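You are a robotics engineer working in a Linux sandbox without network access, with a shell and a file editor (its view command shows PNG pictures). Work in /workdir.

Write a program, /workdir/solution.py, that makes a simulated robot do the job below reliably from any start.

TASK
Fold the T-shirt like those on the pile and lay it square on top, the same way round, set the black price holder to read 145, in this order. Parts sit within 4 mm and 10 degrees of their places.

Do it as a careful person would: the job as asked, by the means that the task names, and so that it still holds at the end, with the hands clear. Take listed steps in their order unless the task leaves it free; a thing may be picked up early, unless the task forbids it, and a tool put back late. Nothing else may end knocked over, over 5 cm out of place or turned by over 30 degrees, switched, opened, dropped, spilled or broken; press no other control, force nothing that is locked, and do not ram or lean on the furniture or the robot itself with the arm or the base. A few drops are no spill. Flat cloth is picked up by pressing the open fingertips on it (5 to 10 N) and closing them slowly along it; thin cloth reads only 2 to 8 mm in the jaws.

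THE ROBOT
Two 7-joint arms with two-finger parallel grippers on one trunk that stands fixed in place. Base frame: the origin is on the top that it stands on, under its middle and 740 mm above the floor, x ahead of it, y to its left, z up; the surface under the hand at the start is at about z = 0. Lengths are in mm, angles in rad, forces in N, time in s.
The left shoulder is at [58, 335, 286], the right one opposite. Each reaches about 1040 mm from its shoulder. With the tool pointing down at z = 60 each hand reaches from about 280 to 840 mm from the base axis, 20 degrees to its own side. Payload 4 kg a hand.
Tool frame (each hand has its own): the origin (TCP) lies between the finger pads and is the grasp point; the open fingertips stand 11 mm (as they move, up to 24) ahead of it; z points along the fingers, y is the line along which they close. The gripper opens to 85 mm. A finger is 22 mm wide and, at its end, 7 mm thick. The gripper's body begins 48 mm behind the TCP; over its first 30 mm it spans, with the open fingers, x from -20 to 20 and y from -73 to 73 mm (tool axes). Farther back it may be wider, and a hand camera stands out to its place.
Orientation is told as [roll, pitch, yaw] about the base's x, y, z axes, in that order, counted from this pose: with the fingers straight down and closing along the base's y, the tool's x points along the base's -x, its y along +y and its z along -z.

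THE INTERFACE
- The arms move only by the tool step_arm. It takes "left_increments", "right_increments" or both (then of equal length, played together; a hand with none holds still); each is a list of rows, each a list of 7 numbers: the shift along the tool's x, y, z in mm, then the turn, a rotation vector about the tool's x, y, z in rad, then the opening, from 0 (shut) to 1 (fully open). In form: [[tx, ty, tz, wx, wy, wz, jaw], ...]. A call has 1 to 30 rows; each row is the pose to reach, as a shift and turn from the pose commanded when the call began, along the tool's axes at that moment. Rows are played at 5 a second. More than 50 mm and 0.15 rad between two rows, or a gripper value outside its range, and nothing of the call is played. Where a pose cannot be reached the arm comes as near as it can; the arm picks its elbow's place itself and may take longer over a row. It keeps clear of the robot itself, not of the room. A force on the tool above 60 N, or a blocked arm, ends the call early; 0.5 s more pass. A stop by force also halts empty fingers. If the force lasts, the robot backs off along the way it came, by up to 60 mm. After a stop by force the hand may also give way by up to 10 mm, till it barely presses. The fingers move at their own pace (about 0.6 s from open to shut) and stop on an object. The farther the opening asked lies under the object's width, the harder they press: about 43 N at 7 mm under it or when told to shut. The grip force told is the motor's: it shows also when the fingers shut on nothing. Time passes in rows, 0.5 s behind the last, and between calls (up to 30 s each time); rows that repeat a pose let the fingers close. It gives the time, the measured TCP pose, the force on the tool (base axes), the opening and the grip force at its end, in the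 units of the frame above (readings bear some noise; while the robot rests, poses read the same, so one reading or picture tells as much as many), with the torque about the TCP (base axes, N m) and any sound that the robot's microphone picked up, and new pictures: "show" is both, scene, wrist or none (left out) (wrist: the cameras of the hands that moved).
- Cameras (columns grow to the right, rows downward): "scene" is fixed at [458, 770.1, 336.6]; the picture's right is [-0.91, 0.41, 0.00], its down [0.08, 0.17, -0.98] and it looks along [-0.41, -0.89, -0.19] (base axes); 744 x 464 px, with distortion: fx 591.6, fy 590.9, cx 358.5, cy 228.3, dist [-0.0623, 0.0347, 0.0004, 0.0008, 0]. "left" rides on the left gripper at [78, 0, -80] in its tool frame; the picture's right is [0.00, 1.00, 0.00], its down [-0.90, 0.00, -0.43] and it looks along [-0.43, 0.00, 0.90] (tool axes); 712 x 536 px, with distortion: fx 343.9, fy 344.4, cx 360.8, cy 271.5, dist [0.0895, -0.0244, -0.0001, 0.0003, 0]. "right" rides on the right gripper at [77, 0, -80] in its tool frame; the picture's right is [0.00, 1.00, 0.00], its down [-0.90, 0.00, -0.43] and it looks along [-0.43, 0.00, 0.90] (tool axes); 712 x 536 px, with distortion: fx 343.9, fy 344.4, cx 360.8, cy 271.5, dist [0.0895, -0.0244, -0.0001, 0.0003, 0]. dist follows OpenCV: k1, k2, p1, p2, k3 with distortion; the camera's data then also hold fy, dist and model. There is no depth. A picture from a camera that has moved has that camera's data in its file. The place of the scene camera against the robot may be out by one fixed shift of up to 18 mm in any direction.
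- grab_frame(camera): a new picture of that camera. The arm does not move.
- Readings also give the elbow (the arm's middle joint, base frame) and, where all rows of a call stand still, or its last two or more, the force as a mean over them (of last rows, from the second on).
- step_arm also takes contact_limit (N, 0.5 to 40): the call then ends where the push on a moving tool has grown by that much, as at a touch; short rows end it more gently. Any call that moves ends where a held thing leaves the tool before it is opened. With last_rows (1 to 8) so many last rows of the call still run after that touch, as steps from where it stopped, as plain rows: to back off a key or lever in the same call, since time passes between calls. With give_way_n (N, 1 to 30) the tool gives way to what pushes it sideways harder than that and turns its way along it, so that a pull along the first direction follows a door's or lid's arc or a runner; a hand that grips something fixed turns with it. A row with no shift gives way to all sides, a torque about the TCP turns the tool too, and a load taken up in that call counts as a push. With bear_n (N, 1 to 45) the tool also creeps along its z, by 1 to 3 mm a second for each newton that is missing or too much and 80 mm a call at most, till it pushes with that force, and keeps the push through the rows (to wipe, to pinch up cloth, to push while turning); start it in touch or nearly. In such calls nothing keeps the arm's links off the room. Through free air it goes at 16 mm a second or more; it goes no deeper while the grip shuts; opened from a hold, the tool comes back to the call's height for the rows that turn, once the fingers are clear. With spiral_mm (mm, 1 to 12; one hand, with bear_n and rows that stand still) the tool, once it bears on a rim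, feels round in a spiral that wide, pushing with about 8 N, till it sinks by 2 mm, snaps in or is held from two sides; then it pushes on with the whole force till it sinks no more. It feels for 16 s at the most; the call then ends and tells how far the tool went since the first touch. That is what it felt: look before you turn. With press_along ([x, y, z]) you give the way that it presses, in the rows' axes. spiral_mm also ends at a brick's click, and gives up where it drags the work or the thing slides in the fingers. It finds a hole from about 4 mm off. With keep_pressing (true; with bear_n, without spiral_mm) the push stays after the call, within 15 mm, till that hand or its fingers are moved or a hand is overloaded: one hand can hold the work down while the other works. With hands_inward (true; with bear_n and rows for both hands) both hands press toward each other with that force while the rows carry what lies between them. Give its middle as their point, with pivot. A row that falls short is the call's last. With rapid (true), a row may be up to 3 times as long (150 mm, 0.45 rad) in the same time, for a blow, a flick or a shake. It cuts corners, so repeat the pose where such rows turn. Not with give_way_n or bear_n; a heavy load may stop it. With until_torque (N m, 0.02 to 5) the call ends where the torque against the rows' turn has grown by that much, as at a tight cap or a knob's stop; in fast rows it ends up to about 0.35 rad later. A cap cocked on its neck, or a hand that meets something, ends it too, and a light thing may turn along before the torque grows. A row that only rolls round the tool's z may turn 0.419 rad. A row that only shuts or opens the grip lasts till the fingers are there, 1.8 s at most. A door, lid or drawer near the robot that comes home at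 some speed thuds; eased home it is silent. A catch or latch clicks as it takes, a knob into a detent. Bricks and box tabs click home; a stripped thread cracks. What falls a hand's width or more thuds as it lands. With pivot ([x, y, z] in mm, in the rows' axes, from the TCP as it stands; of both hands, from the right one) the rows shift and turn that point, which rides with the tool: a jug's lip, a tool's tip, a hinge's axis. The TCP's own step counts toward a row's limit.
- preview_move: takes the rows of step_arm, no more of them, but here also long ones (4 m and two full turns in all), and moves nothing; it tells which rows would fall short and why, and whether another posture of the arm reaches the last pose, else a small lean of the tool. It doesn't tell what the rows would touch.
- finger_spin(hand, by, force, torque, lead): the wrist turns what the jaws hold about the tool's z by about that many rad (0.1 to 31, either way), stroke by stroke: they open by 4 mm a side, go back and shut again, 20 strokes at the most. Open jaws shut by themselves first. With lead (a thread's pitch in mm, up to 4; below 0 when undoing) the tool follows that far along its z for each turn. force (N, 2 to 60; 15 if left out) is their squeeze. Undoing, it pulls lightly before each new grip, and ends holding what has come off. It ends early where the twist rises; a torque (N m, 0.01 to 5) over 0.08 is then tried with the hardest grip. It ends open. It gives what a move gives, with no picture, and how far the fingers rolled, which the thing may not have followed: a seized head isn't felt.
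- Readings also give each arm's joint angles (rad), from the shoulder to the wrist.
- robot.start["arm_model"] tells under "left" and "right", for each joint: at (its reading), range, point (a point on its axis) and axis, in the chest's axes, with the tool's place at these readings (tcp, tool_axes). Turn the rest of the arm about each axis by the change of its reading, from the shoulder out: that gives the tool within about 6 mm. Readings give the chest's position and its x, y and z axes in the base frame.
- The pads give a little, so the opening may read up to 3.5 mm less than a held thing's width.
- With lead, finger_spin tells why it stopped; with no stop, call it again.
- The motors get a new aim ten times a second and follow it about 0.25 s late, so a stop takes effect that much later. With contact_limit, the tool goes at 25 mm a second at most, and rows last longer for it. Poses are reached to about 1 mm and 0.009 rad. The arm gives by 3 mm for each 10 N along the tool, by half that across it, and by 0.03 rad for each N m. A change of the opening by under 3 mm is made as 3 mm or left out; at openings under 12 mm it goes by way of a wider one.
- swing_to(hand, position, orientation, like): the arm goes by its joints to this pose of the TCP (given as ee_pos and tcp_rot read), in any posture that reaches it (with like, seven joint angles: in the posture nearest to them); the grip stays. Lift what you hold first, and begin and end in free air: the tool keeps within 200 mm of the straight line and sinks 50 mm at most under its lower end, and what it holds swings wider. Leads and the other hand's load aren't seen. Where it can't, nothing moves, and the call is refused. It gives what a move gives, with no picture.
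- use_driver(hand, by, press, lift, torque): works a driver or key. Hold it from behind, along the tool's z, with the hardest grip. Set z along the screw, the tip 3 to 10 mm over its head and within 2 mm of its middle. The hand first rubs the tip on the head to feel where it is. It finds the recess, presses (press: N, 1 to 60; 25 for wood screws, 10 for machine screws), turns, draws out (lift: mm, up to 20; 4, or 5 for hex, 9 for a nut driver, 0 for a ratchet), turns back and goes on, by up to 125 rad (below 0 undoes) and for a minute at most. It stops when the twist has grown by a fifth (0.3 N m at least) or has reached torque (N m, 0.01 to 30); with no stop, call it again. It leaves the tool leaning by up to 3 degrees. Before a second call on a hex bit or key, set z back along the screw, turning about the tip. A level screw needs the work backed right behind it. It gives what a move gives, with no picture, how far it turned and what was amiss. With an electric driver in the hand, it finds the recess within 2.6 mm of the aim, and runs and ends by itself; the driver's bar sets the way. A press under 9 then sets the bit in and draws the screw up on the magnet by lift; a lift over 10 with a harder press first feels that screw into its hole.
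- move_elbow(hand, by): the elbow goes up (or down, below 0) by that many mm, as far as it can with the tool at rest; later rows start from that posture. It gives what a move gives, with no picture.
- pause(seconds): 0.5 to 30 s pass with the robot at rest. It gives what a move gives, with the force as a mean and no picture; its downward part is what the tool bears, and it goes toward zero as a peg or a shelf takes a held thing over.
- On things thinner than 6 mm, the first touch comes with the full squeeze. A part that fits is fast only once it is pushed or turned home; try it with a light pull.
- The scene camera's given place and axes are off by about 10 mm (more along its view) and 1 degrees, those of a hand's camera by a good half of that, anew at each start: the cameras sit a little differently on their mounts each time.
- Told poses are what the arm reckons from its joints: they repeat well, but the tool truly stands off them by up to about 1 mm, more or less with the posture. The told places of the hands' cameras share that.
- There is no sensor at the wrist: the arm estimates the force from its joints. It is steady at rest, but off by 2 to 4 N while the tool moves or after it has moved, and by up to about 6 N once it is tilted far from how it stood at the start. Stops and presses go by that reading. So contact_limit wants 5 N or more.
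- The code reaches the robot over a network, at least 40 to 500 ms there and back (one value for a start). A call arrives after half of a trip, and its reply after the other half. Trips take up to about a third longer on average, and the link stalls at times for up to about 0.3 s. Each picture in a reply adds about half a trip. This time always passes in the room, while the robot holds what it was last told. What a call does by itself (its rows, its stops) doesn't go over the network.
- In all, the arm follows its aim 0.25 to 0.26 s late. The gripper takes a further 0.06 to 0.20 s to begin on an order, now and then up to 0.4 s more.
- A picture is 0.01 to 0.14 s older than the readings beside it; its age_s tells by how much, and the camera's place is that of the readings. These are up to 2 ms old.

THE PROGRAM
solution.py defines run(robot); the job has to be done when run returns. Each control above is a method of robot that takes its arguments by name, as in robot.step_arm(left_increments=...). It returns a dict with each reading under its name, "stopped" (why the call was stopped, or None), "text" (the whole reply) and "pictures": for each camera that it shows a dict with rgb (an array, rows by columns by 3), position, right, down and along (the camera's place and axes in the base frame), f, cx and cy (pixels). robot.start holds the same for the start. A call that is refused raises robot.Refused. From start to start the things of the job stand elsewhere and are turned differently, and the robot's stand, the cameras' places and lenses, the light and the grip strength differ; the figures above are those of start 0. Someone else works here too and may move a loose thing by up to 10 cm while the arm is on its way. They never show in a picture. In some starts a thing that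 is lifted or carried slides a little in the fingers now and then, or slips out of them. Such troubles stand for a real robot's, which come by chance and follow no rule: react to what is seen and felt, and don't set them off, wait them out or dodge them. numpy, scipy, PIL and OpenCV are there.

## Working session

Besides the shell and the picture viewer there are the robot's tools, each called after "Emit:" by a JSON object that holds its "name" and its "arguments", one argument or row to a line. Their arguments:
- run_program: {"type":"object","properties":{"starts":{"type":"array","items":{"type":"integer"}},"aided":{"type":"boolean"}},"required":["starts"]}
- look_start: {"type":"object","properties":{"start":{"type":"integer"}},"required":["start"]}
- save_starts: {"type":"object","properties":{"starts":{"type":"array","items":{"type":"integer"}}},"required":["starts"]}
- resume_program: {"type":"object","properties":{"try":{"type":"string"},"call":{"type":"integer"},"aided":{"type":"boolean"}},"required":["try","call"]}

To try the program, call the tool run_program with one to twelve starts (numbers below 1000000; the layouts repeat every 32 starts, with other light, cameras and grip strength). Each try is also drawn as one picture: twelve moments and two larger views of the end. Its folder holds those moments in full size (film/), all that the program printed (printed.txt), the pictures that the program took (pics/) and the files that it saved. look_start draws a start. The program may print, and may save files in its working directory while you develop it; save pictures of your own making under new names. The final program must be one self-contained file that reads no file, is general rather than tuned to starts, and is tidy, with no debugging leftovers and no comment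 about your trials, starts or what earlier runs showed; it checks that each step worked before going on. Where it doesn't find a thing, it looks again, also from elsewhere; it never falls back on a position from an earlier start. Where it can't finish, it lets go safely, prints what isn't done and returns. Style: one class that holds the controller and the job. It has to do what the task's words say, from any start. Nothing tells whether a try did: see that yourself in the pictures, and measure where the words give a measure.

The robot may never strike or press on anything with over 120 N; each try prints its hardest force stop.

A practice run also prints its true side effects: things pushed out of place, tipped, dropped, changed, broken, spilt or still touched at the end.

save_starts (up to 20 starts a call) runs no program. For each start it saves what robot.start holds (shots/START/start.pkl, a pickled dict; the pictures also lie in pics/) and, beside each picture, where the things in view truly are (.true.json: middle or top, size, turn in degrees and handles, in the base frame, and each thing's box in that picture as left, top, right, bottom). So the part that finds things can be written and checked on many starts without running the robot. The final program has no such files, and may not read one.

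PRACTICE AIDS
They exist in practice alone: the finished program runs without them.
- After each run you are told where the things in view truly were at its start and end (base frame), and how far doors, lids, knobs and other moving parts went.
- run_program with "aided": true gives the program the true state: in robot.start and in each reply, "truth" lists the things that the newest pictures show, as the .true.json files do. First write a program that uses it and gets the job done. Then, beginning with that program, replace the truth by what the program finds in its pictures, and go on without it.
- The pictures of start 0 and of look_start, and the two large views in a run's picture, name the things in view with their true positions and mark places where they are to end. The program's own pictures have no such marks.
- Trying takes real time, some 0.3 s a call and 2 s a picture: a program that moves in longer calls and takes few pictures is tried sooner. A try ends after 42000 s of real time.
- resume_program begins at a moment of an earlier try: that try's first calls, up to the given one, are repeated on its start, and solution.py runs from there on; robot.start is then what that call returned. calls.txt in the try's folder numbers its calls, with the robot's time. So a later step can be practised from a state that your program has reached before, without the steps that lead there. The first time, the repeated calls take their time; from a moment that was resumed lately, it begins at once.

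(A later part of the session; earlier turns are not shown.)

```bash
cd /workdir && sed -n 420,760p dev/job.py
```

```text
        return joined(first, *[self.pair(middle + (1 - share) * ((left + right) / 2 - middle), turn - (1 - share) * change, span, height * z, change / 3)
                               for share, height in ((1 / 3, 0.6), (2 / 3, 0.9), (1, 1))])

    def stretch(self, most=570):
        """Draws the hands apart till the cloth is taut."""
        out = np.r_[unit(self.pose("left")[:3] - self.pose("right")[:3]) * (most - self.span()) / 2, 0, 0, 0]
        self.move({h: self.pose(h) + SIDE[h] * out for h in HANDS}, speed=60, contact_limit=5)
        return self.holds(HANDS)

    def lay(self, end, back, turn, drop):
        """Lays hanging cloth that long so that it trails from the hands at end along back, and lets go."""
        span = self.span() - 12
        steps = zip((1, 0.85, 0.6, 0.4, 0.2, 0), (1, 0.68, 0.42, 0.27, 0.13, 0), (0, 0, 0.3, 0.7, 1, 1))
        held = self.carry(joined(*[self.pair(end + way * back, turn, span - gather * max(span - 340, 0), 14 + height * (drop + 20))
                                   for way, height, gather in steps]))
        self.put_down()
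        return held

    def trail(self, hand, low):
        """Wishes that hang the shirt from one hand and draw it out over the table; the way to its far end."""
        start, end = np.array([520, self.lane - 80 * SIDE[hand]]), np.array([220, self.lane + 160 * SIDE[hand]])
        return [aim([400, self.lane], 400), aim(start, 590), aim(start + 0.15 * (end - start), 0.6 * 590 + 0.4 * low), aim(end, low)], unit(start - end)

    def hang_out(self, mask):
        """Hangs the shirt by one end, then by its lowest point, and lays it down held by the two farthest corners."""
        middle = GRID[mask].mean(0)
        grips = [self.corner(mask, way) for way in heading(np.arange(0, 6.28, 0.4))]
        grip = max(grips, key=lambda g: np.linalg.norm(g[0] - middle) - self.clearance(g[0]) - 3 * self.plan_pick({"right": g}, {"right": []})[1])
        for hand, low in (("right", 200), ("left", 280)):
            wishes, back = self.trail(hand, low)
            wishes = [aim(grip[0], 70), *wishes]
            if not self.pick({hand: grip}, {hand: wishes}, 0.5):
                return False
            self.drop([OTHER[hand]])
            self.stand_by(OTHER[hand])
            if not self.carry({hand: wishes}):
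                return False
            shots = [shot for x, y in ((380, 130), (520, 40)) for shot in self.glance({OTHER[hand]: (x, y)})]
            mask = self.find_shirt(shots)[0]
            if not mask.any():
                return False
            grip = self.corner(mask, back)
            note("trail", self.find_shirt(shots), [grip])
        if not self.pick({"right": grip}, {"right": [aim([400, self.lane - 200], 300)]}, 0.5):
            return False
        return self.spread(np.array([200, self.lane]), 310)

    def spread(self, end, drop, turn=0.0, back=None):
        """Lifts what both hands hold, draws it taut and lays it down."""
        if not self.carry(self.hoist({h: self.pose(h) for h in HANDS}, turn, drop + 45)) or not self.stretch():
            return False
        note("SPAN", self.span())
        return self.lay(end, np.array([min(drop + 80, 650 - end[0]), 0]) if back is None else back, turn, drop)

    def respread(self, grips, end, drop, turn=0.0, back=None):
        return self.pick(grips, self.hoist({h: np.r_[g[0], 0] for h, g in grips.items()}, turn, drop + 45)) and self.spread(end, drop, turn, back)

    def spread_by_apex(self, mask):
        """Lays the shirt down anew by the corner that hung lowest and the nearer of the two that were held."""
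        apex = self.corner(mask, heading(0.0))
        ends = {h: self.corner(mask, unit([-1, SIDE[h]])) for h in HANDS}
        hand = min(HANDS, key=lambda h: abs(np.linalg.norm(ends[h][0] - apex[0]) - 280))
        grips = {hand: ends[hand], OTHER[hand]: apex}
        note("apex", None, grips.values())
        return self.respread(grips, np.array([175, self.lane - 25 * SIDE[hand]]), 420)

    def spread_by_hem(self, corners, face_up):
        """Lays the shirt face down by its hem. Where the hands would cross, it first gets a quarter turn."""
        grips = dict(zip(HANDS, corners[::-1] if face_up else corners))
        turn = wrap(bearing(grips["left"][0] - grips["right"][0]) - np.pi / 2)
        note("hem", None, corners)
        if abs(turn) > 1.85:
            quarter, end = -np.sign(turn) * np.pi / 2, np.array([375, self.lane + 80])
            if not self.respread({h: grips[OTHER[h]] for h in HANDS}, end, 412, quarter, np.array([0, -200])):
                return False
            mask = self.look()[0]
            ways = {h: -SIDE[h] * across(heading(quarter)) for h in HANDS}
            grips = {h: self.corner(mask, unit(way + [0, 1]), end + 150 * way + [0, 15]) for h, way in ways.items()}
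            note("quarter", None, grips.values())
        return self.respread(grips, np.array([self.hem_x + 28, self.lane]), 412)

    def lay_out(self):
        """Gets the shirt to lie flat on its face, with the collar away from the robot. Gives its place and outline."""
        spreads = 0
        for _ in range(9):
            mask, colours = self.look()
            place, corners = self.find_hem(mask)
            face_up = self.shows_print(mask, colours)
            note("state", (place, corners is not None, face_up, self.flatness(mask, place)))
            if corners and not face_up and abs(place[2]) < 0.2 and min(self.flatness(mask, place)) > 0.85:
                return place, mask
            if corners:
                spreads = int(self.spread_by_hem(corners, face_up))
            elif 0 < spreads < 3:
                spreads = (spreads + 1) * self.spread_by_apex(mask)
            else:
                spreads = int(self.hang_out(mask))
            self.put_down()
        return None

    def fold_over(self, moves, opening=0.35):
        """Takes each hand's point of the cloth's edge in an arc to its goal, and lays it down there at a height."""
        grips, arcs = {}, {}
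        for hand, (start, goal, z) in moves.items():
            way, height = unit(goal - start), 14 + 0.31 * np.linalg.norm(goal - start)
            grips[hand] = start, way
            arcs[hand] = [aim(start + share * (goal - start), rise * height + share * z * (1 - rise), lean=-lean * way)
                          for share, rise, lean in ((0.15, 0.7, 0), (0.5, 1, 0), (0.85, 0.7, 0.3), (1, 0, 0.4))]
        held = self.pick(grips, arcs, opening) and self.carry(arcs, speed=150)
        self.grip(moves, opening)
        self.carry({h: [aim(self.pose(h)[:2] + 20 * way, self.pose(h)[2] + 80, lean=-0.4 * way)] for h, (_, way) in grips.items()})
        return held

    def fold_side(self, mask, place, side):
        """Folds in what lies beyond the crease on one side, by the hem's corner and by the sleeve."""
        points = local(GRID[mask], place) * [1, side]
        hem = np.percentile(points[:, 0], 1)
        moves = {}
        for hand, (first, last), z in (("left", (hem + 22, hem + 40), 14), ("right", (290, 375), 22)):
            part = points[(points[:, 0] > first) & (points[:, 0] < last)]
            x, y = part[part[:, 1] > part[:, 1].max() - 12].mean(0)[0], part[:, 1].max() - 11
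            mirrored = placed(local([x, y], CREASE) * [1, -1], CREASE)
            moves[hand] = (*placed(np.array([[x, y], mirrored]) * [1, side], place), z)
        note("grips", None, [(a, unit(b - a)) for a, b, _ in moves.values()])
        return self.fold_over(moves)

    def fold_shoulders(self, mask, place):
        """Draws the strip out by its shoulders and rolls them back over the hem, so low that the sleeves stay in."""
        points, ahead, grips = local(GRID[mask], place), heading(place[2]), {}
        for hand in HANDS:
            side = SIDE[hand] * np.sign(ahead[0])
            y = side * (np.percentile(side * points[points[:, 0] > points[:, 0].max() - 60, 1], 98) - 15)
            grips[hand] = placed([points[abs(points[:, 1] - y) < 8, 0].max() - 18, y], place), -ahead
        note("grips", None, grips.values())
        track = ((25, 40, 0), (135, 50, 0.3), (120, 100, 0.3), (20, 125, 0.3), (-150, 120, 0.3), (-250, 75, 0.4), (-312, 26, 0.5))
        wishes = {h: [aim(grips[h][0] + shift * ahead, z, lean=lean * ahead) for shift, z, lean in track] for h in HANDS}
        held = self.pick(grips, wishes) and self.carry(wishes, speed=150)
        self.grip(HANDS, 0.4)
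        self.carry({h: [aim(self.pose(h)[:2] - 20 * ahead, self.pose(h)[2] + 80, lean=0.4 * ahead)] for h in HANDS})
        return held

    def scoops(self, packet, half):
        """For each hand, how it best takes the packet by the middle of its side and lays it on the pile."""
        here = np.r_[placed([CLAMP - half[0], 0], packet), packet[2]]
        there = np.r_[placed([CLAMP - half[0], 0], self.pile), packet[2] + wrap(self.pile[2] - packet[2])]
        stations = [(here, 0, -62, 80, 0), (here, 0, -62, 10, 0), (here, 0, 0, 10, 0),
                    (here, 0, 0, 70, 0.1), (here, 10, 0, 150, 0.2), (here, 20, 0, PILE_TOP + 160, 0.2),
                    (there, 80, 0, PILE_TOP + 160, 0.2), (there, 75, 0, PILE_TOP + 125, 0.2),
                    (there, 40, 0, PILE_TOP + 90, 0.25), (there, 8, 0, PILE_TOP + 48, 0.25),
                    (there, 0, 0, PILE_TOP + 28, 0.2), (there, 0, 0, PILE_TOP + 24, 0),
                    (there, 0, -60, PILE_TOP + 30, 0), (there, 0, -60, PILE_TOP + 130, 0)]
        ways = {}
        for hand in HANDS:
            side, options = SIDE[hand] * np.sign(np.cos(packet[2])), []
            for toe, tilt, camera in itertools.product(np.arange(-0.7, 0.71, 0.1), (0.55, 0.7, 0.85), (0, np.pi)):
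                way = []
                for place, ahead, reach, z, roll in stations:
                    inward = side * (toe - np.pi / 2)
                    yaw = inward + side * np.pi * (0.5 + roll) + camera
                    way.append(np.r_[placed([ahead, side * (half[1] - (26 if place is here and z < 81 else 20))] + reach * heading(inward), place), z, place[2] + yaw, tilt * heading(inward - yaw)])
                way = np.array(way)
                way[:, 3] -= 2 * np.pi * np.round(self.posture(hand, way)[5].mean() / (2 * np.pi))
                away = np.broadcast_to(self.rest(OTHER[hand]), way.shape)
                strain = self.strain({hand: way, OTHER[hand]: away}).max()
                options.append((strain + 25 * abs(toe) ** 2 + 20 * abs(tilt - 0.75) + 2 * abs(self.posture(hand, way)[5]).max(), strain, way, toe, tilt, camera))
            ways[hand] = min(options, key=lambda option: option[0])
            note("scoop", (hand, np.round([*ways[hand][:2], *ways[hand][3:]], 2)))
        return [{h: ways[h][2][k] for h in HANDS} for k in range(len(stations))]

    def transfer(self, packet, half):
        """Scoops the packet up by its sides near the open end, and lays it on the pile face up, the fold first."""
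        ways = self.scoops(packet, half)
        self.travel({h: np.r_[ways[0][h], 0.65] for h in HANDS})
        self.move({h: ways[1][h] + [0, 0, 24, 0, 0, 0] for h in HANDS})
        for hand in HANDS:
            self.move({hand: ways[1][hand]}, speed=25, contact_limit=5)
        level = {h: np.r_[ways[2][h][:2], self.pose(h)[2], ways[2][h][3:]] for h in HANDS}
        self.move(level, speed=60)
        self.grip(HANDS, 0.0)
        if not self.holds(HANDS):
            return False
        self.move(*ways[3:6], speed=150)
        note("scene")
        self.move(*ways[6:8], speed=150)
        note("scene")
        self.move(*ways[8:11], speed=120)
        note("scene")
        self.move(ways[11], speed=120)
        self.grip(HANDS, 0.4)
        self.move(*ways[12:], speed=120)
        return True

    # ------------------------------------------------------------------ seeing

    def picture(self, hand):
        shot = self.call("grab_frame", camera=hand)["pictures"][hand]
        return {**self.mounted(shot, self.mount[hand]), "open": self.jaw[hand] > 0.9}

    def view(self, hand, target, yaw, distance, lean=0.0):
        """Pictures of a point with the camera on the side yaw: one, or none where the arm can't."""
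        steps = np.array([0, -0.2, 0.2, -0.4, 0.4])
        poses = np.array(list(itertools.product([0], [0], [0], wrap(yaw) + np.array([0, -2, 2]) * np.pi, lean + steps, steps)))
        poses[:, :3] = target - axes(poses) @ (CAMERA + distance * SIGHT)
        strain = self.strain_of(hand, poses)
        best = np.argmin(strain + 10 * np.hypot(poses[:, 4] - lean, poses[:, 5]))
        if strain[best] > 5:
            return []
        self.travel({hand: poses[best]})
        return [self.picture(hand)]

    @staticmethod
    def mounted(shot, fix):
        """The picture with its camera shifted and turned on its mount by fix."""
        frame = np.array([shot["right"], shot["down"], shot["along"]])
        right, down, along = Rotation.from_rotvec(fix[3:] / 400).as_matrix() @ frame
        return {**shot, "position": shot["position"] + fix[:3] @ frame, "right": right, "down": down, "along": along}

    @staticmethod
    def project(shot, points):
        off = np.asarray(points, float) - shot["position"]
        depth = np.maximum(off @ shot["along"], 1e-3)
        x, y = np.clip(off @ shot["right"] / depth, -1.6, 1.6), np.clip(off @ shot["down"] / depth, -1.6, 1.6)
        k1, k2, p1, p2, k3 = shot["dist"]
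        r = np.minimum(x * x + y * y, 2.0)
        gain = 1 + r * (k1 + r * (k2 + r * k3))
        return np.stack([shot["cx"] + shot["f"] * (x * gain + 2 * p1 * x * y + p2 * (r + 2 * x * x)),
                         shot["cy"] + shot["fy"] * (y * gain + p1 * (r + 2 * y * y) + 2 * p2 * x * y)], -1)

    @staticmethod
    def rays(shot, pixels):
        lens = np.array([[shot["f"], 0, shot["cx"]], [0, shot["fy"], shot["cy"]], [0, 0, 1]])
        flat = cv2.undistortPoints(np.array(pixels, float).reshape(-1, 1, 2), lens, np.array(shot["dist"], float))[:, 0]
        return flat[:, :1] * shot["right"] + flat[:, 1:] * shot["down"] + shot["along"]

    def ground(self, shot, pixels, z=0.0):
        rays = self.rays(shot, pixels)
        return shot["position"] + rays * ((z - shot["position"][2]) / rays[:, 2:])

    def sample(self, shot, points, image=None):
        """The picture's values at an array of points; nan outside of it and behind the fingers."""
        image = shot["rgb"] if image is None else image
        u, v = np.moveaxis(self.project(shot, points).astype(np.float32), -1, 0)
        values = cv2.remap(image, u, v, cv2.INTER_LINEAR).astype(np.float32)
        hidden = (v > 335) & (abs(u - shot["cx"]) > 100) if shot.get("open", True) else v > 295
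        values[hidden | (u < 1) | (u > image.shape[1] - 2) | (v < 1) | (v > image.shape[0] - 2)] = np.nan
        return values

    def overhead(self, shots, z, grid=GRID):
        """A map of the plane at height z: the median of the pictures, black where none shows it."""
        stack = np.sort([self.sample(shot, raised(grid, z)) for shot in shots], 0)
        count = np.isfinite(stack).sum(0, keepdims=True)
        return np.nan_to_num(np.take_along_axis(stack, np.maximum(count - 1, 0) // 2, 0) + np.take_along_axis(stack, count // 2, 0))[0] / 2

    def matches(self, shots, reach):
        """Pixels at which pairs of pictures show the same spot of the table's plane."""
        step, size = 1.5, 18
        middle = np.mean([shot["position"][:2] for shot in shots], 0)
        grid = raised(np.stack(np.meshgrid(*[np.arange(m - 360, m + 360, step) for m in middle], indexing="ij"), -1), 0.0)
        edge, maps, found = size + reach, [], []
        for shot in shots:
            flat = self.sample(shot, grid, np.log(cv2.GaussianBlur(shot["rgb"].astype(np.float32).mean(2), (0, 0), 0.7) + 12))
            seen = cv2.erode(np.isfinite(flat).astype(np.uint8), np.ones((41, 41)))
            flat = np.nan_to_num(flat, nan=np.nanmean(flat))
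            detail = cv2.GaussianBlur(flat, (0, 0), 0.8) - cv2.GaussianBlur(flat, (0, 0), 4)
            maps.append((np.tanh(detail / 0.02), np.pad(seen[edge:-edge - 1, edge:-edge - 1], (edge, edge + 1))))
        for i, j in itertools.combinations(range(len(shots)), 2):
            (first, seen), (second, also_seen) = maps[i], maps[j]
            spots, pairs = cv2.goodFeaturesToTrack(first, 120, 0.02, 14, mask=seen & also_seen, blockSize=15), []
            for x, y in [] if spots is None else spots[:, 0].astype(int):
                score = cv2.matchTemplate(second[y - edge:y + edge + 1, x - edge:x + edge + 1],
                                          first[y - size:y + size + 1, x - size:x + size + 1], cv2.TM_CCOEFF_NORMED)
                _, best, _, (u, v) = cv2.minMaxLoc(score)
                if best > 0.55 and 0 < min(u, v) and max(u, v) < 2 * reach:
                    w = score[v - 1:v + 2, u - 1:u + 2].astype(float)
                    twist = (w[0, 0] + w[2, 2] - w[0, 2] - w[2, 0]) / 4
                    curve = np.array([[w[:, 1] @ [1, -2, 1], twist], [twist, w[1] @ [1, -2, 1]]])
                    if np.linalg.eigvalsh(curve)[1] < -0.008:
                        peak = np.array([v, u]) - reach - np.linalg.solve(curve, [w[2, 1] - w[0, 1], w[1, 2] - w[1, 0]]) / 2
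                        pairs.append((grid[y, x], grid[y, x] + np.r_[peak * step, 0]))
            if pairs:
                found.append((i, j, *(self.project(shots[k], spots) for k, spots in zip((i, j), zip(*pairs)))))
        return found

    def calibrate(self, shots):
        """Finds how a hand's camera sits on its mount, from the grain of the table in several of its pictures."""
        fix = np.zeros(6)
        for reach, scales in ((24, (8, 3, 1.5)), (5, (1, 0.6))):
            matches = self.matches([self.mounted(shot, fix) for shot in shots], reach)

            def misses(trial):
                moved = [self.mounted(shot, trial) for shot in shots]
                return np.concatenate([self.ground(moved[i], a) - self.ground(moved[j], b) for i, j, a, b in matches])[:, :2]

            for scale in np.repeat(scales, 4) if matches else ():
                miss = misses(fix)
                slope = np.stack([misses(fix + step) - miss for step in np.eye(6)], -1).reshape(-1, 6)
                weighted = slope.T * np.repeat((1 + (miss ** 2).sum(1) / scale ** 2) ** -2, 2)
                fix = fix - np.linalg.solve(weighted @ slope + 0.05 * np.eye(6), weighted @ miss.ravel() + 0.05 * fix)
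        return fix

    def survey(self):
        """Pictures of the whole table from both hands, with which their cameras are calibrated."""
        shots = {h: [] for h in HANDS}
        self.mount = {h: np.zeros(6) for h in HANDS}
        for poses in zip(*SURVEY.values()):
            self.travel({h: np.r_[pose, 1.0] for h, pose in zip(SURVEY, poses)})
            for hand in HANDS:
                shots[hand].append(self.picture(hand))
        self.mount = {h: self.calibrate(shots[h]) for h in HANDS}
        return [self.mounted(shot, self.mount[h]) for h in HANDS for shot in shots[h]]

    @staticmethod
    def search(score, mean, spread, rounds=10, count=300):
        """Maximises score, which rates rows of numbers, by drawing ever nearer round the best."""
        random = np.random.default_rng(0)
        mean, shape = np.array(mean, float), np.diag(np.array(spread, float))
        for _ in range(rounds):
            trials = mean + random.standard_normal((count, len(mean))) @ shape
            best = trials[np.argsort(-score(trials))[:count // 10]]
            mean, shape = best.mean(0), np.linalg.cholesky(0.75 * np.cov(best.T) + 0.25 * shape.T @ shape).T
        return mean, score(mean[None])[0]

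    def fit_edges(self, shots, edges, place, spread):
        """The place near the given one at which a thing's edges lie best on those in the pictures, and how well."""
        counts = [max(2, int(np.linalg.norm(b - a) / 7)) for a, b in edges]
        points = np.concatenate([np.linspace(a, b, count + 2)[1:-1] for (a, b), count in zip(edges, counts)])
        along = np.repeat(unit(edges[:, 1] - edges[:, 0]), counts, 0)
        for blur, share in ((2.0, 1.0), (0.7, 0.3)):
            views, turn = [], frames(place)
            for shot in shots:
                image = cv2.GaussianBlur(np.log(cv2.GaussianBlur(shot["rgb"].astype(np.float32), (0, 0), 0.5) + 12), (0, 0), blur)
                dv, du = np.gradient(image, axis=(0, 1))
                u, v = across(unit(self.project(shot, place[:3] + (points + along) @ turn.T) - self.project(shot, place[:3] + points @ turn.T))).T
                views.append((shot, blur * np.stack([du * du, 2 * du * dv, dv * dv], -1).sum(2), np.c_[u * u, u * v, v * v]))

            def score(places):
                where = places[:, None, :3] + points @ frames(places).swapaxes(1, 2)
                step = np.sqrt(np.maximum(np.nan_to_num([(self.sample(shot, where, image) * way).sum(-1) for shot, image, way in views]), 0))
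                return (step / (step + 0.12)).mean((0, 2))

            place, quality = self.search(score, place, share * np.array(spread))
```

```bash
cd /workdir && sed -n 760,1080p dev/job.py
```

```text
            place, quality = self.search(score, place, share * np.array(spread))
        return place, quality

    @staticmethod
    def bar(angle, hx, hy, cell, y=0.0, hole=None):
        """A kernel that averages a map over a turned rectangle, or over a frame round a hole."""
        size = int(np.hypot(hx, hy + abs(y)) / cell) + 2
        grid = cell * (np.moveaxis(np.indices((2 * size + 1,) * 2), 0, -1) - size)
        off = abs(np.stack([grid @ heading(angle), grid @ across(heading(angle)) - y], -1))
        outer, inner = (np.clip((half - off) / cell + 0.5, 0, 1).prod(-1) for half in ([hx, hy], hole or [-cell, -cell]))
        return ((outer - inner) / (outer - inner).sum()).astype(np.float32)

    def rectangles(self, inside, outside, hx, hy, rim=12):
        """For each cell of GRID, the best score and turn of a rectangle rated by two maps: in it and round it."""
        angles = np.arange(0, np.pi, 0.08)
        scores = np.array([cv2.filter2D(inside.astype(np.float32), -1, self.bar(a, hx - 4, hy - 4, CELL))
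                           + cv2.filter2D(outside.astype(np.float32), -1, self.bar(a, hx + 4 + rim, hy + 4 + rim, CELL, hole=[hx + 4, hy + 4]))
                           for a in angles])
        return scores.max(0), angles[scores.argmax(0)]

    def off_robot(self):
        feet = np.array([*(s[:2] for s in self.shoulder.values()), self.boxes["stand"][:2]])
        return np.linalg.norm(GRID[:, :, None] - feet, axis=-1).min(-1) > 90

    # ------------------------------------------------------------------ seeing the shirts

    def find_pile(self, shots):
        """The place of the pile, turned toward the collar, which lies away from the print; and how well it fits."""
        blue = is_blue(self.overhead(shots, PILE_TOP))
        filled = sum(patches(cv2.morphologyEx(blue.astype(np.uint8), cv2.MORPH_CLOSE, np.ones((7, 7))), 5000), np.zeros(blue.shape))
        score, angle = self.rectangles(filled, -filled, *FOLDED)
        best = np.unravel_index(score.argmax(), score.shape)
        near = np.linalg.norm(GRID - GRID[best], axis=-1) < 190
        points, inside = GRID[near][::3], 2 * filled[near][::3] - 1

        def overlap(places):
            return np.array([np.clip((FOLDED - abs(local(points, p))).min(-1) / 6 + 0.5, 0, 1) @ inside for p in places])

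        place = self.search(overlap, np.r_[GRID[best], angle[best]], [3, 3, 0.04], 5, 60)[0]
        within = local(GRID, place)
        if within[~blue & (abs(within) < FOLDED - 14).all(-1), 0].sum() > 0:
            place[2] += np.pi
        return np.r_[place[:2], wrap(place[2])], score[best]

    def find_edge(self, shots, y):
        """The x at which the table ends ahead of the robot, near this y."""
        strip = self.overhead(shots, 0.0)[:, abs(GRID[0, :, 1] - y) < 130]
        tint = np.log((strip[..., 0] + 8) / (strip[..., 2] + 8))
        wood = np.median(tint[(GRID[:, 0, 0] > 130) & (GRID[:, 0, 0] < 500)][tint[(GRID[:, 0, 0] > 130) & (GRID[:, 0, 0] < 500)] > 0])
        like = (abs(tint - wood) < 0.3 * wood) | is_blue(strip)
        return GRID[np.cumsum((like.mean(1) - 0.5) * (GRID[:, 0, 0] > 200)).argmax(), 0, 0]

    def find_shirt(self, shots):
        """The cells of GRID that the loose shirt covers in all pictures, and their colours."""
        x, y, turn, hx, hy, top = self.boxes["pile"]
        corners = placed(ring(hx - 6, hy - 6, 0)[:, 0], np.array([x, y, turn]))
        votes, views = [], []
        for shot in shots:
            hull = cv2.convexHull(self.project(shot, raised(corners, top)).astype(np.int32))
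            image = np.dstack([shot["rgb"], cv2.fillConvexPoly(np.zeros(shot["rgb"].shape[:2], np.uint8), hull, 255)])
            view = self.sample(shot, raised(GRID, 6.0), image)
            view[view[..., 3] > 0] = np.nan
            views.append(view[..., :3])
            blue = cv2.morphologyEx(is_blue(view[..., :3]).astype(np.uint8), cv2.MORPH_CLOSE, np.ones((7, 7)))
            votes.append(np.where(np.isnan(view[..., 0]), 0, 2 * sum(patches(blue, 200), np.zeros(blue.shape)) - 1))
        mask = (np.sum(votes, 0) > 0) & ((abs(local(GRID, np.array([x, y, turn]))) - [hx, hy]).max(-1) > -10)
        found = patches(cv2.morphologyEx(mask.astype(np.uint8), cv2.MORPH_CLOSE, np.ones((3, 3))), 2500)
        return (found[0] if found else mask & False), np.array(views)

    def glance(self, spots):
        """Pictures of the lane from above, for each hand from an x and a distance to its side."""
        self.travel({h: np.array([x, self.lane + y * SIDE[h], 400, SIDE[h] * np.pi / 2, -0.12, 0, 1]) for h, (x, y) in spots.items()})
        return [self.picture(h) for h in spots]

    def look(self):
        found = self.find_shirt(self.glance({h: (370, 130) for h in HANDS}))
        note("look", found)
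        return found

    @staticmethod
    def shape(points):
        """1 at the points that lie on the flat shirt, else 0."""
        drawn = cv2.fillPoly(np.zeros((600, 600), np.uint8), [(SHIRT + [100, 300]).astype(np.int32)[:, ::-1]], 1)
        index = np.clip(points + [100, 300], 0, 599).astype(int)
        return drawn[index[..., 0], index[..., 1]]

    def find_hem(self, mask):
        """The place of the flat shirt that covers the cloth best, and grips at its hem's corners if both lie open."""
        def weight(points):
            hem = np.clip(1 - points[..., 0] / 120, 0, 1) * (0.5 + abs(points[..., 1]) / 153)
            rim = (points[..., 0] > -25) & (points[..., 0] < 170) & (abs(points[..., 1]) < 178)
            return np.where(self.shape(points), 1 + hem, -2.0 * rim).astype(np.float32)

        coarse, cells = mask[::4, ::4].astype(np.float32), 4 * CELL * (np.moveaxis(np.indices((81, 81)), 0, -1) - 40)
        angles = np.arange(0, 2 * np.pi, 0.1)
        scores = np.array([cv2.filter2D(coarse, -1, weight(local(cells, np.array([0, 0, a])) + [200, 0]), borderType=cv2.BORDER_CONSTANT) for a in angles])
        best = np.unravel_index(scores.argmax(), scores.shape)
        points = GRID[::2, ::2][mask[::2, ::2]]
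        place = self.search(lambda places: np.array([weight(local(points, np.r_[p[:2], p[2]]) + [200, 0]).sum() for p in places]),
                            np.r_[GRID[::4, ::4][best[1:]], angles[best[0]]], [4, 4, 0.04], 4, 60)[0]
        place = np.r_[placed([-200, 0], place), wrap(place[2])]
        wanted = placed([[0, 153], [0, -153]], place)
        corners = [self.corner(mask, heading(place[2] + side * 0.75 * np.pi), near) for side, near in zip((1, -1), wanted)]
        body = mask[(abs(local(GRID, place) - [120, 0]) < [110, 140]).all(-1)].mean()
        off = max(np.linalg.norm(point - near) for (point, _), near in zip(corners, wanted))
        note("hemfit", (round(body, 2), round(off), mask.sum() * 4 / 125000), place)
        return place, corners if off < 62 and body > 0.88 else None

    def find_middle(self, mask, place):
        """The place of the flat shirt by its sides and shoulders, however its sleeves and hem lie."""
        points = GRID[::2, ::2][np.linalg.norm(GRID[::2, ::2] - placed([200, 0], place), axis=-1) < 300]
        covered = mask[::2, ::2][np.linalg.norm(GRID[::2, ::2] - placed([200, 0], place), axis=-1) < 300]
        x, y = local(points, place).T
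        weight = (2.0 * covered - 1) * (x > 50) * ((abs(y) < 125) | (x < 225))
        best = self.search(lambda places: np.array([weight @ self.shape(local(points, p) + [200, 0]) for p in places]),
                           np.r_[placed([200, 0], place), place[2]], [8, 6, 0.04], 6, 60)[0]
        return np.r_[placed([-200, 0], best), best[2]]

    @staticmethod
    def find_box(mask, turn):
        """The rectangle, turned about so, that holds the cloth but for its tips: its place and half sides."""
        points, boxes = GRID[mask], []
        for trial in turn + np.arange(-0.3, 0.3, 0.01):
            low, high = np.percentile(local(points, np.array([0, 0, trial])), [3, 97], axis=0)
            boxes.append((np.r_[placed((low + high) / 2, np.array([0, 0, trial])), trial], (high - low) / 1.88))
        return min(boxes, key=lambda box: box[1].prod())

    def flatness(self, mask, place):
        """Shares of the flat shirt's outline that are filled: each sleeve and shoulder, the collar and the body."""
        points = local(GRID, place)
        inside, x, y = self.shape(points) > 0, points[..., 0], points[..., 1]
        parts = [y > 165, y < -165, (x > 345) & (y > 60), (x > 345) & (y < -60), (x > 345) & (abs(y) < 60), x < 250]
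        return np.array([mask[inside & part].mean() for part in parts]) + [0.4, 0.4, 0.25, 0.25, 0.2, -0.1]

    @staticmethod
    def shows_print(mask, colours):
        inner = cv2.erode(mask.astype(np.uint8), np.ones((9, 9))) > 0
        light = np.fmin.reduce(colours[:, inner, 0] / (colours[:, inner, 2] + 10))
        return (light > 0.85).sum() * CELL ** 2 > 500

    def corner(self, mask, way, near=None, inset=16):
        """A grip at the cloth's farthest point in a direction: a point just inside of it, and the way in."""
        points = GRID[mask & (GRID[..., 0] < self.edge - 6)]
        if near is not None:
            points = points[np.linalg.norm(points - near, axis=1) < np.linalg.norm(points - near, axis=1).min() + 70]
        end = points[(points @ way).argmax()]
        points = points[np.linalg.norm(points - end, axis=1) < 50]
        inward = unit(points.mean(0) - end)
        depth = points @ inward
        return points[depth < depth.min() + 2 * inset].mean(0) * 0.5 + (end + inset * inward) * 0.5, inward

    def choose_lane(self, y):
        """The y, near the given one, at which the flat shirt keeps clearest of the other things."""
        outline = np.concatenate([np.linspace(a, b, 6) for a, b in zip(SHIRT, SHIRT[1:])] + [[[x, y] for x in (380, 420) for y in (-235, 235)]])
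        options = y + np.arange(-120, 121, 5)
        points = outline + np.c_[np.full(len(options), self.hem_x), options][:, None]
        gaps = np.min([(abs(local(points, np.array(box[:3]))) - box[3:5]).max(-1) for box in self.boxes.values()], 0)
        return options[np.exp(-gaps / 20).sum(1).argmin()]

    # ------------------------------------------------------------------ the price

    def find_holder(self, shots):
        """The rough place of the holder: a colourless bar on the warm colours of the table and boards."""
        image = self.overhead(shots, 14.0)
        warmth = (image[..., 0] - image[..., 2]) / (image.sum(-1) + 20)
        warmth /= np.median(warmth[image.sum(-1) > 60])
        grey = np.clip(1.6 - 2 * abs(warmth), 0, 1) * image.any(-1) * self.off_robot()
        score, angle = self.rectangles(grey, np.clip(2 * warmth - 0.6, 0, 1), 78, 25)
        best = np.unravel_index(score.argmax(), score.shape)
        return np.r_[GRID[best], 31, angle[best], 0, 0], score[best]

    def find_boards(self, shots, near):
        """Places of brown boards of the size that the tiles stand on, the likeliest first."""
        image = self.overhead(shots, 5.0)
        red = np.log((image[..., 0] + 8) / (image[..., 1] + 8))
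        brown = np.clip((red - np.median(red[image.sum(-1) > 60])) / 0.06 - 0.7, 0, 1)
        score, angle = self.rectangles(brown, -brown, 85, 100)
        score -= np.linalg.norm(GRID - near[:2], axis=-1) / 1000
        boards = []
        for _ in range(3):
            best = np.unravel_index(score.argmax(), score.shape)
            boards.append(np.r_[GRID[best], 6, angle[best], 0, 0])
            score[np.linalg.norm(GRID - GRID[best], axis=-1) < 150] = -9
        return boards

    def find_tiles(self, shots, near):
        """Places of upright tiles: outlines at the height of their tops that all pictures show alike."""
        steps, angles = np.arange(-140, 140, 1.0), np.arange(0, np.pi, 0.13)
        grid = np.stack(np.meshgrid(near[0] + steps, near[1] + steps, indexing="ij"), -1)
        slopes = np.array([np.gradient(cv2.GaussianBlur(np.log(self.sample(shot, raised(grid, TILE_TOP)) + 12), (0, 0), 0.8), axis=(0, 1)) for shot in shots])
        seen, scores = np.isfinite(slopes).all((1, 4)).sum(0), []
        for angle in angles:
            total = 0
            for way, hx, hy, y, weight in ((angle + np.pi / 2, 0.5, 15, 3, 1.0), (angle, 0.5, 2, 18, 0.5)):
                step = np.nan_to_num(np.linalg.norm(np.tensordot(heading(way), slopes, (0, 1)), axis=-1))
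                step = ((step / (step + 0.08)).sum(0) / (seen + 1)).astype(np.float32)
                total += weight * np.minimum(*(cv2.filter2D(step, -1, self.bar(way + np.pi / 2, hy, hx, 1.0, side)) for side in (y, -y)))
            scores.append(total)
        score, angle = np.max(scores, 0), angles[np.argmax(scores, 0)]
        places = []
        for _ in range(len(PRICE) + 4):
            best = np.unravel_index(score.argmax(), score.shape)
            places.append(self.fit_edges(shots, TILE, np.r_[grid[best], TILE_TOP, angle[best], 0, 0], [2, 2, 0.5, 0.05, 0.001, 0.001])[0])
            score[np.linalg.norm(grid - grid[best], axis=-1) < 25] = -9
        return places

    def face(self, shots, place):
        """The front of a tile as the pictures show it: 1 on the tile's colour, less on ink."""
        x, z = np.meshgrid(np.arange(-15, 15, 0.5), np.arange(-3, -40, -0.5))
        turn, faces, weights = frames(place), [], []
        for shot in shots:
            grey = self.sample(shot, place[:3] + np.stack([x, 0 * x - 3, z], -1) @ turn.T).sum(-1) + 10
            slant = unit(shot["position"] - place[:3]) @ -turn[:, 1]
            if slant > 0.15 and np.isfinite(grey).all():
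                faces.append(np.minimum(grey / np.percentile(grey, 70), 1))
                weights.append(slant ** 2)
        return np.average(faces, 0, weights).astype(np.float32) if faces else np.ones(x.shape, np.float32)

    @staticmethod
    def likeness(face, digit):
        """How well (up to 1) a tile's front shows this digit, upright."""
        if face.std() < 0.06:
            return 0.0
        drawn = cv2.putText(np.zeros((200, 200), np.uint8), digit, (40, 160), cv2.FONT_HERSHEY_SIMPLEX, 5.5, 255, 28)
        x, y, width, height = cv2.boundingRect(drawn)
        scores = []
        for tall, wide in itertools.product((48, 54, 60), (0.55, 0.65, 0.8)):
            ink = cv2.resize(drawn[y:y + height, x:x + width], (int(wide * tall * width / height), tall), interpolation=cv2.INTER_AREA)
            ink = np.pad(ink, ((3, 3), ((48 - ink.shape[1]) // 2,) * 2)).astype(np.float32)
            scores.append(cv2.matchTemplate(np.pad(1 - face, ((4, 0), (0, 0))), ink, cv2.TM_CCOEFF_NORMED).max())
        return max(scores)

    def read_tiles(self, shots, places):
        """Each digit of the price that the pictures show on a tile at one of the places, with that place."""
        found = {}
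        for place in places:
            for turned in (place, place + [0, 0, 0, np.pi, 0, 0]):
                face = self.face(shots, turned)
                likeness, digit = max((self.likeness(face, digit), digit) for digit in PRICE)
                if likeness > found.get(digit, (0.6,))[0]:
                    found[digit] = likeness, turned
        return {digit: place for digit, (_, place) in found.items()}

    def hand_for(self, point):
        return min(HANDS, key=lambda h: abs(np.linalg.norm(point[:2] - self.shoulder[h][:2]) - 430))

    def views(self, target, yaws, distance, lean=0.0):
        """Pictures of a point from several sides, by the hand that it suits best."""
        hand = self.hand_for(target)
        self.stand_by(OTHER[hand])
        ahead = bearing(target - self.shoulder[hand])
        yaws = sorted(wrap(np.array(yaws) - ahead) + ahead, key=lambda yaw: yaw * np.sign(ahead - self.pose(hand)[3] + 1e-6))
        return [shot for yaw in yaws for shot in self.view(hand, target, yaw, distance, lean)]

    def stand_by(self, hand):
        if np.linalg.norm(self.pose(hand)[:3] - self.rest(hand)[:3]) > 20:
            self.travel({hand: self.rest(hand)})

    def rest(self, hand):
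        return np.r_[self.shoulder[hand][:2] + [330, SIDE[hand] * 150], 330, 0, 0, 0]

    def locate_holder(self, rough):
        shots = self.views(rough[:3], rough[3] + np.pi * np.array([0, 0.5, 1, 1.5]), 190)
        return self.fit_edges(shots, HOLDER, rough, [3, 3, 2, 0.04, 0.03, 0.05])

    def locate_tiles(self, boards):
        for board in boards:
            shots = self.views(board[:3] + 30 * UP, board[3] + np.pi * np.array([0, 0.5, 1, 1.5]), 270, -0.15)
            tiles = self.read_tiles(shots, self.find_tiles(shots, board))
            if tiles:
                return tiles
        return {}

    def seat(self, holder, digit):
        """The place of a digit's tile when it is in the holder."""
        return np.r_[holder[:3] + frames(holder) @ [PITCH * (PRICE.index(digit) - 1), 0, TILE_HEIGHT - SLOT_DEPTH], holder[3:]]

    @staticmethod
    def holding(place, yaw, lean):
        """The pose of a hand that holds a tile at a place by its faces, with this yaw and lean against it."""
        turn = frames(place)
        return as_pose(place[:3] - TILE_GRIP * turn[:, 2], turn @ axes([0, 0, 0, yaw, lean, 0]), place[3] + yaw)

    def choose_hold(self, tile, seat):
        """The hand, yaw and lean with which a tile is best taken from its place to its seat."""
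        options = []
        for hand, yaw, lean in itertools.product(HANDS, np.pi * np.arange(-2, 3), np.arange(-0.6, 0.61, 0.1)):
            poses = np.array([self.holding(tile, yaw, lean), self.holding(seat, yaw, lean)])
            poses = np.r_[poses, poses + [0, 0, 70, 0, 0, 0]]
            roll = self.posture(hand, poses)[5]
            options.append((self.strain_of(hand, poses).max() + 20 * abs(lean) + abs(roll).max() + 50 * (hand != self.hand_for(tile)), hand, yaw, lean))
        return min(options)[1:]

    def insert(self, tile, holder, digit):
        seat = self.seat(holder, digit)
        hand, yaw, lean = self.choose_hold(tile, seat)
        print("hold", hand, yaw, lean)
        take, put = self.holding(tile, yaw, lean), self.holding(seat, yaw, lean)
        up, out = np.r_[UP, 0, 0, 0], np.r_[frames(seat)[:, 2], 0, 0, 0]
        self.travel({hand: np.r_[take + 70 * up, 0.3]})
        self.picture(hand)
        self.move({hand: take + 25 * up})
        self.move({hand: take}, speed=80)
        self.grip([hand], 0.0)
        self.move({hand: take + 20 * up}, speed=50)
        self.move({hand: take + 80 * up}, {hand: put + 75 * up})
        self.picture(hand)
        self.move({hand: put + (SLOT_DEPTH + 8) * out})
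        self.move({hand: put + (SLOT_DEPTH + 4) * out})
        self.picture(hand)
        self.move({hand: put - 3 * out}, speed=20, contact_limit=6)
        print("short", digit, (self.pose(hand) - put)[:3] @ frames(seat))
        self.picture(hand)
        self.grip([hand], 0.25)
        self.move({hand: put + 70 * out})
```

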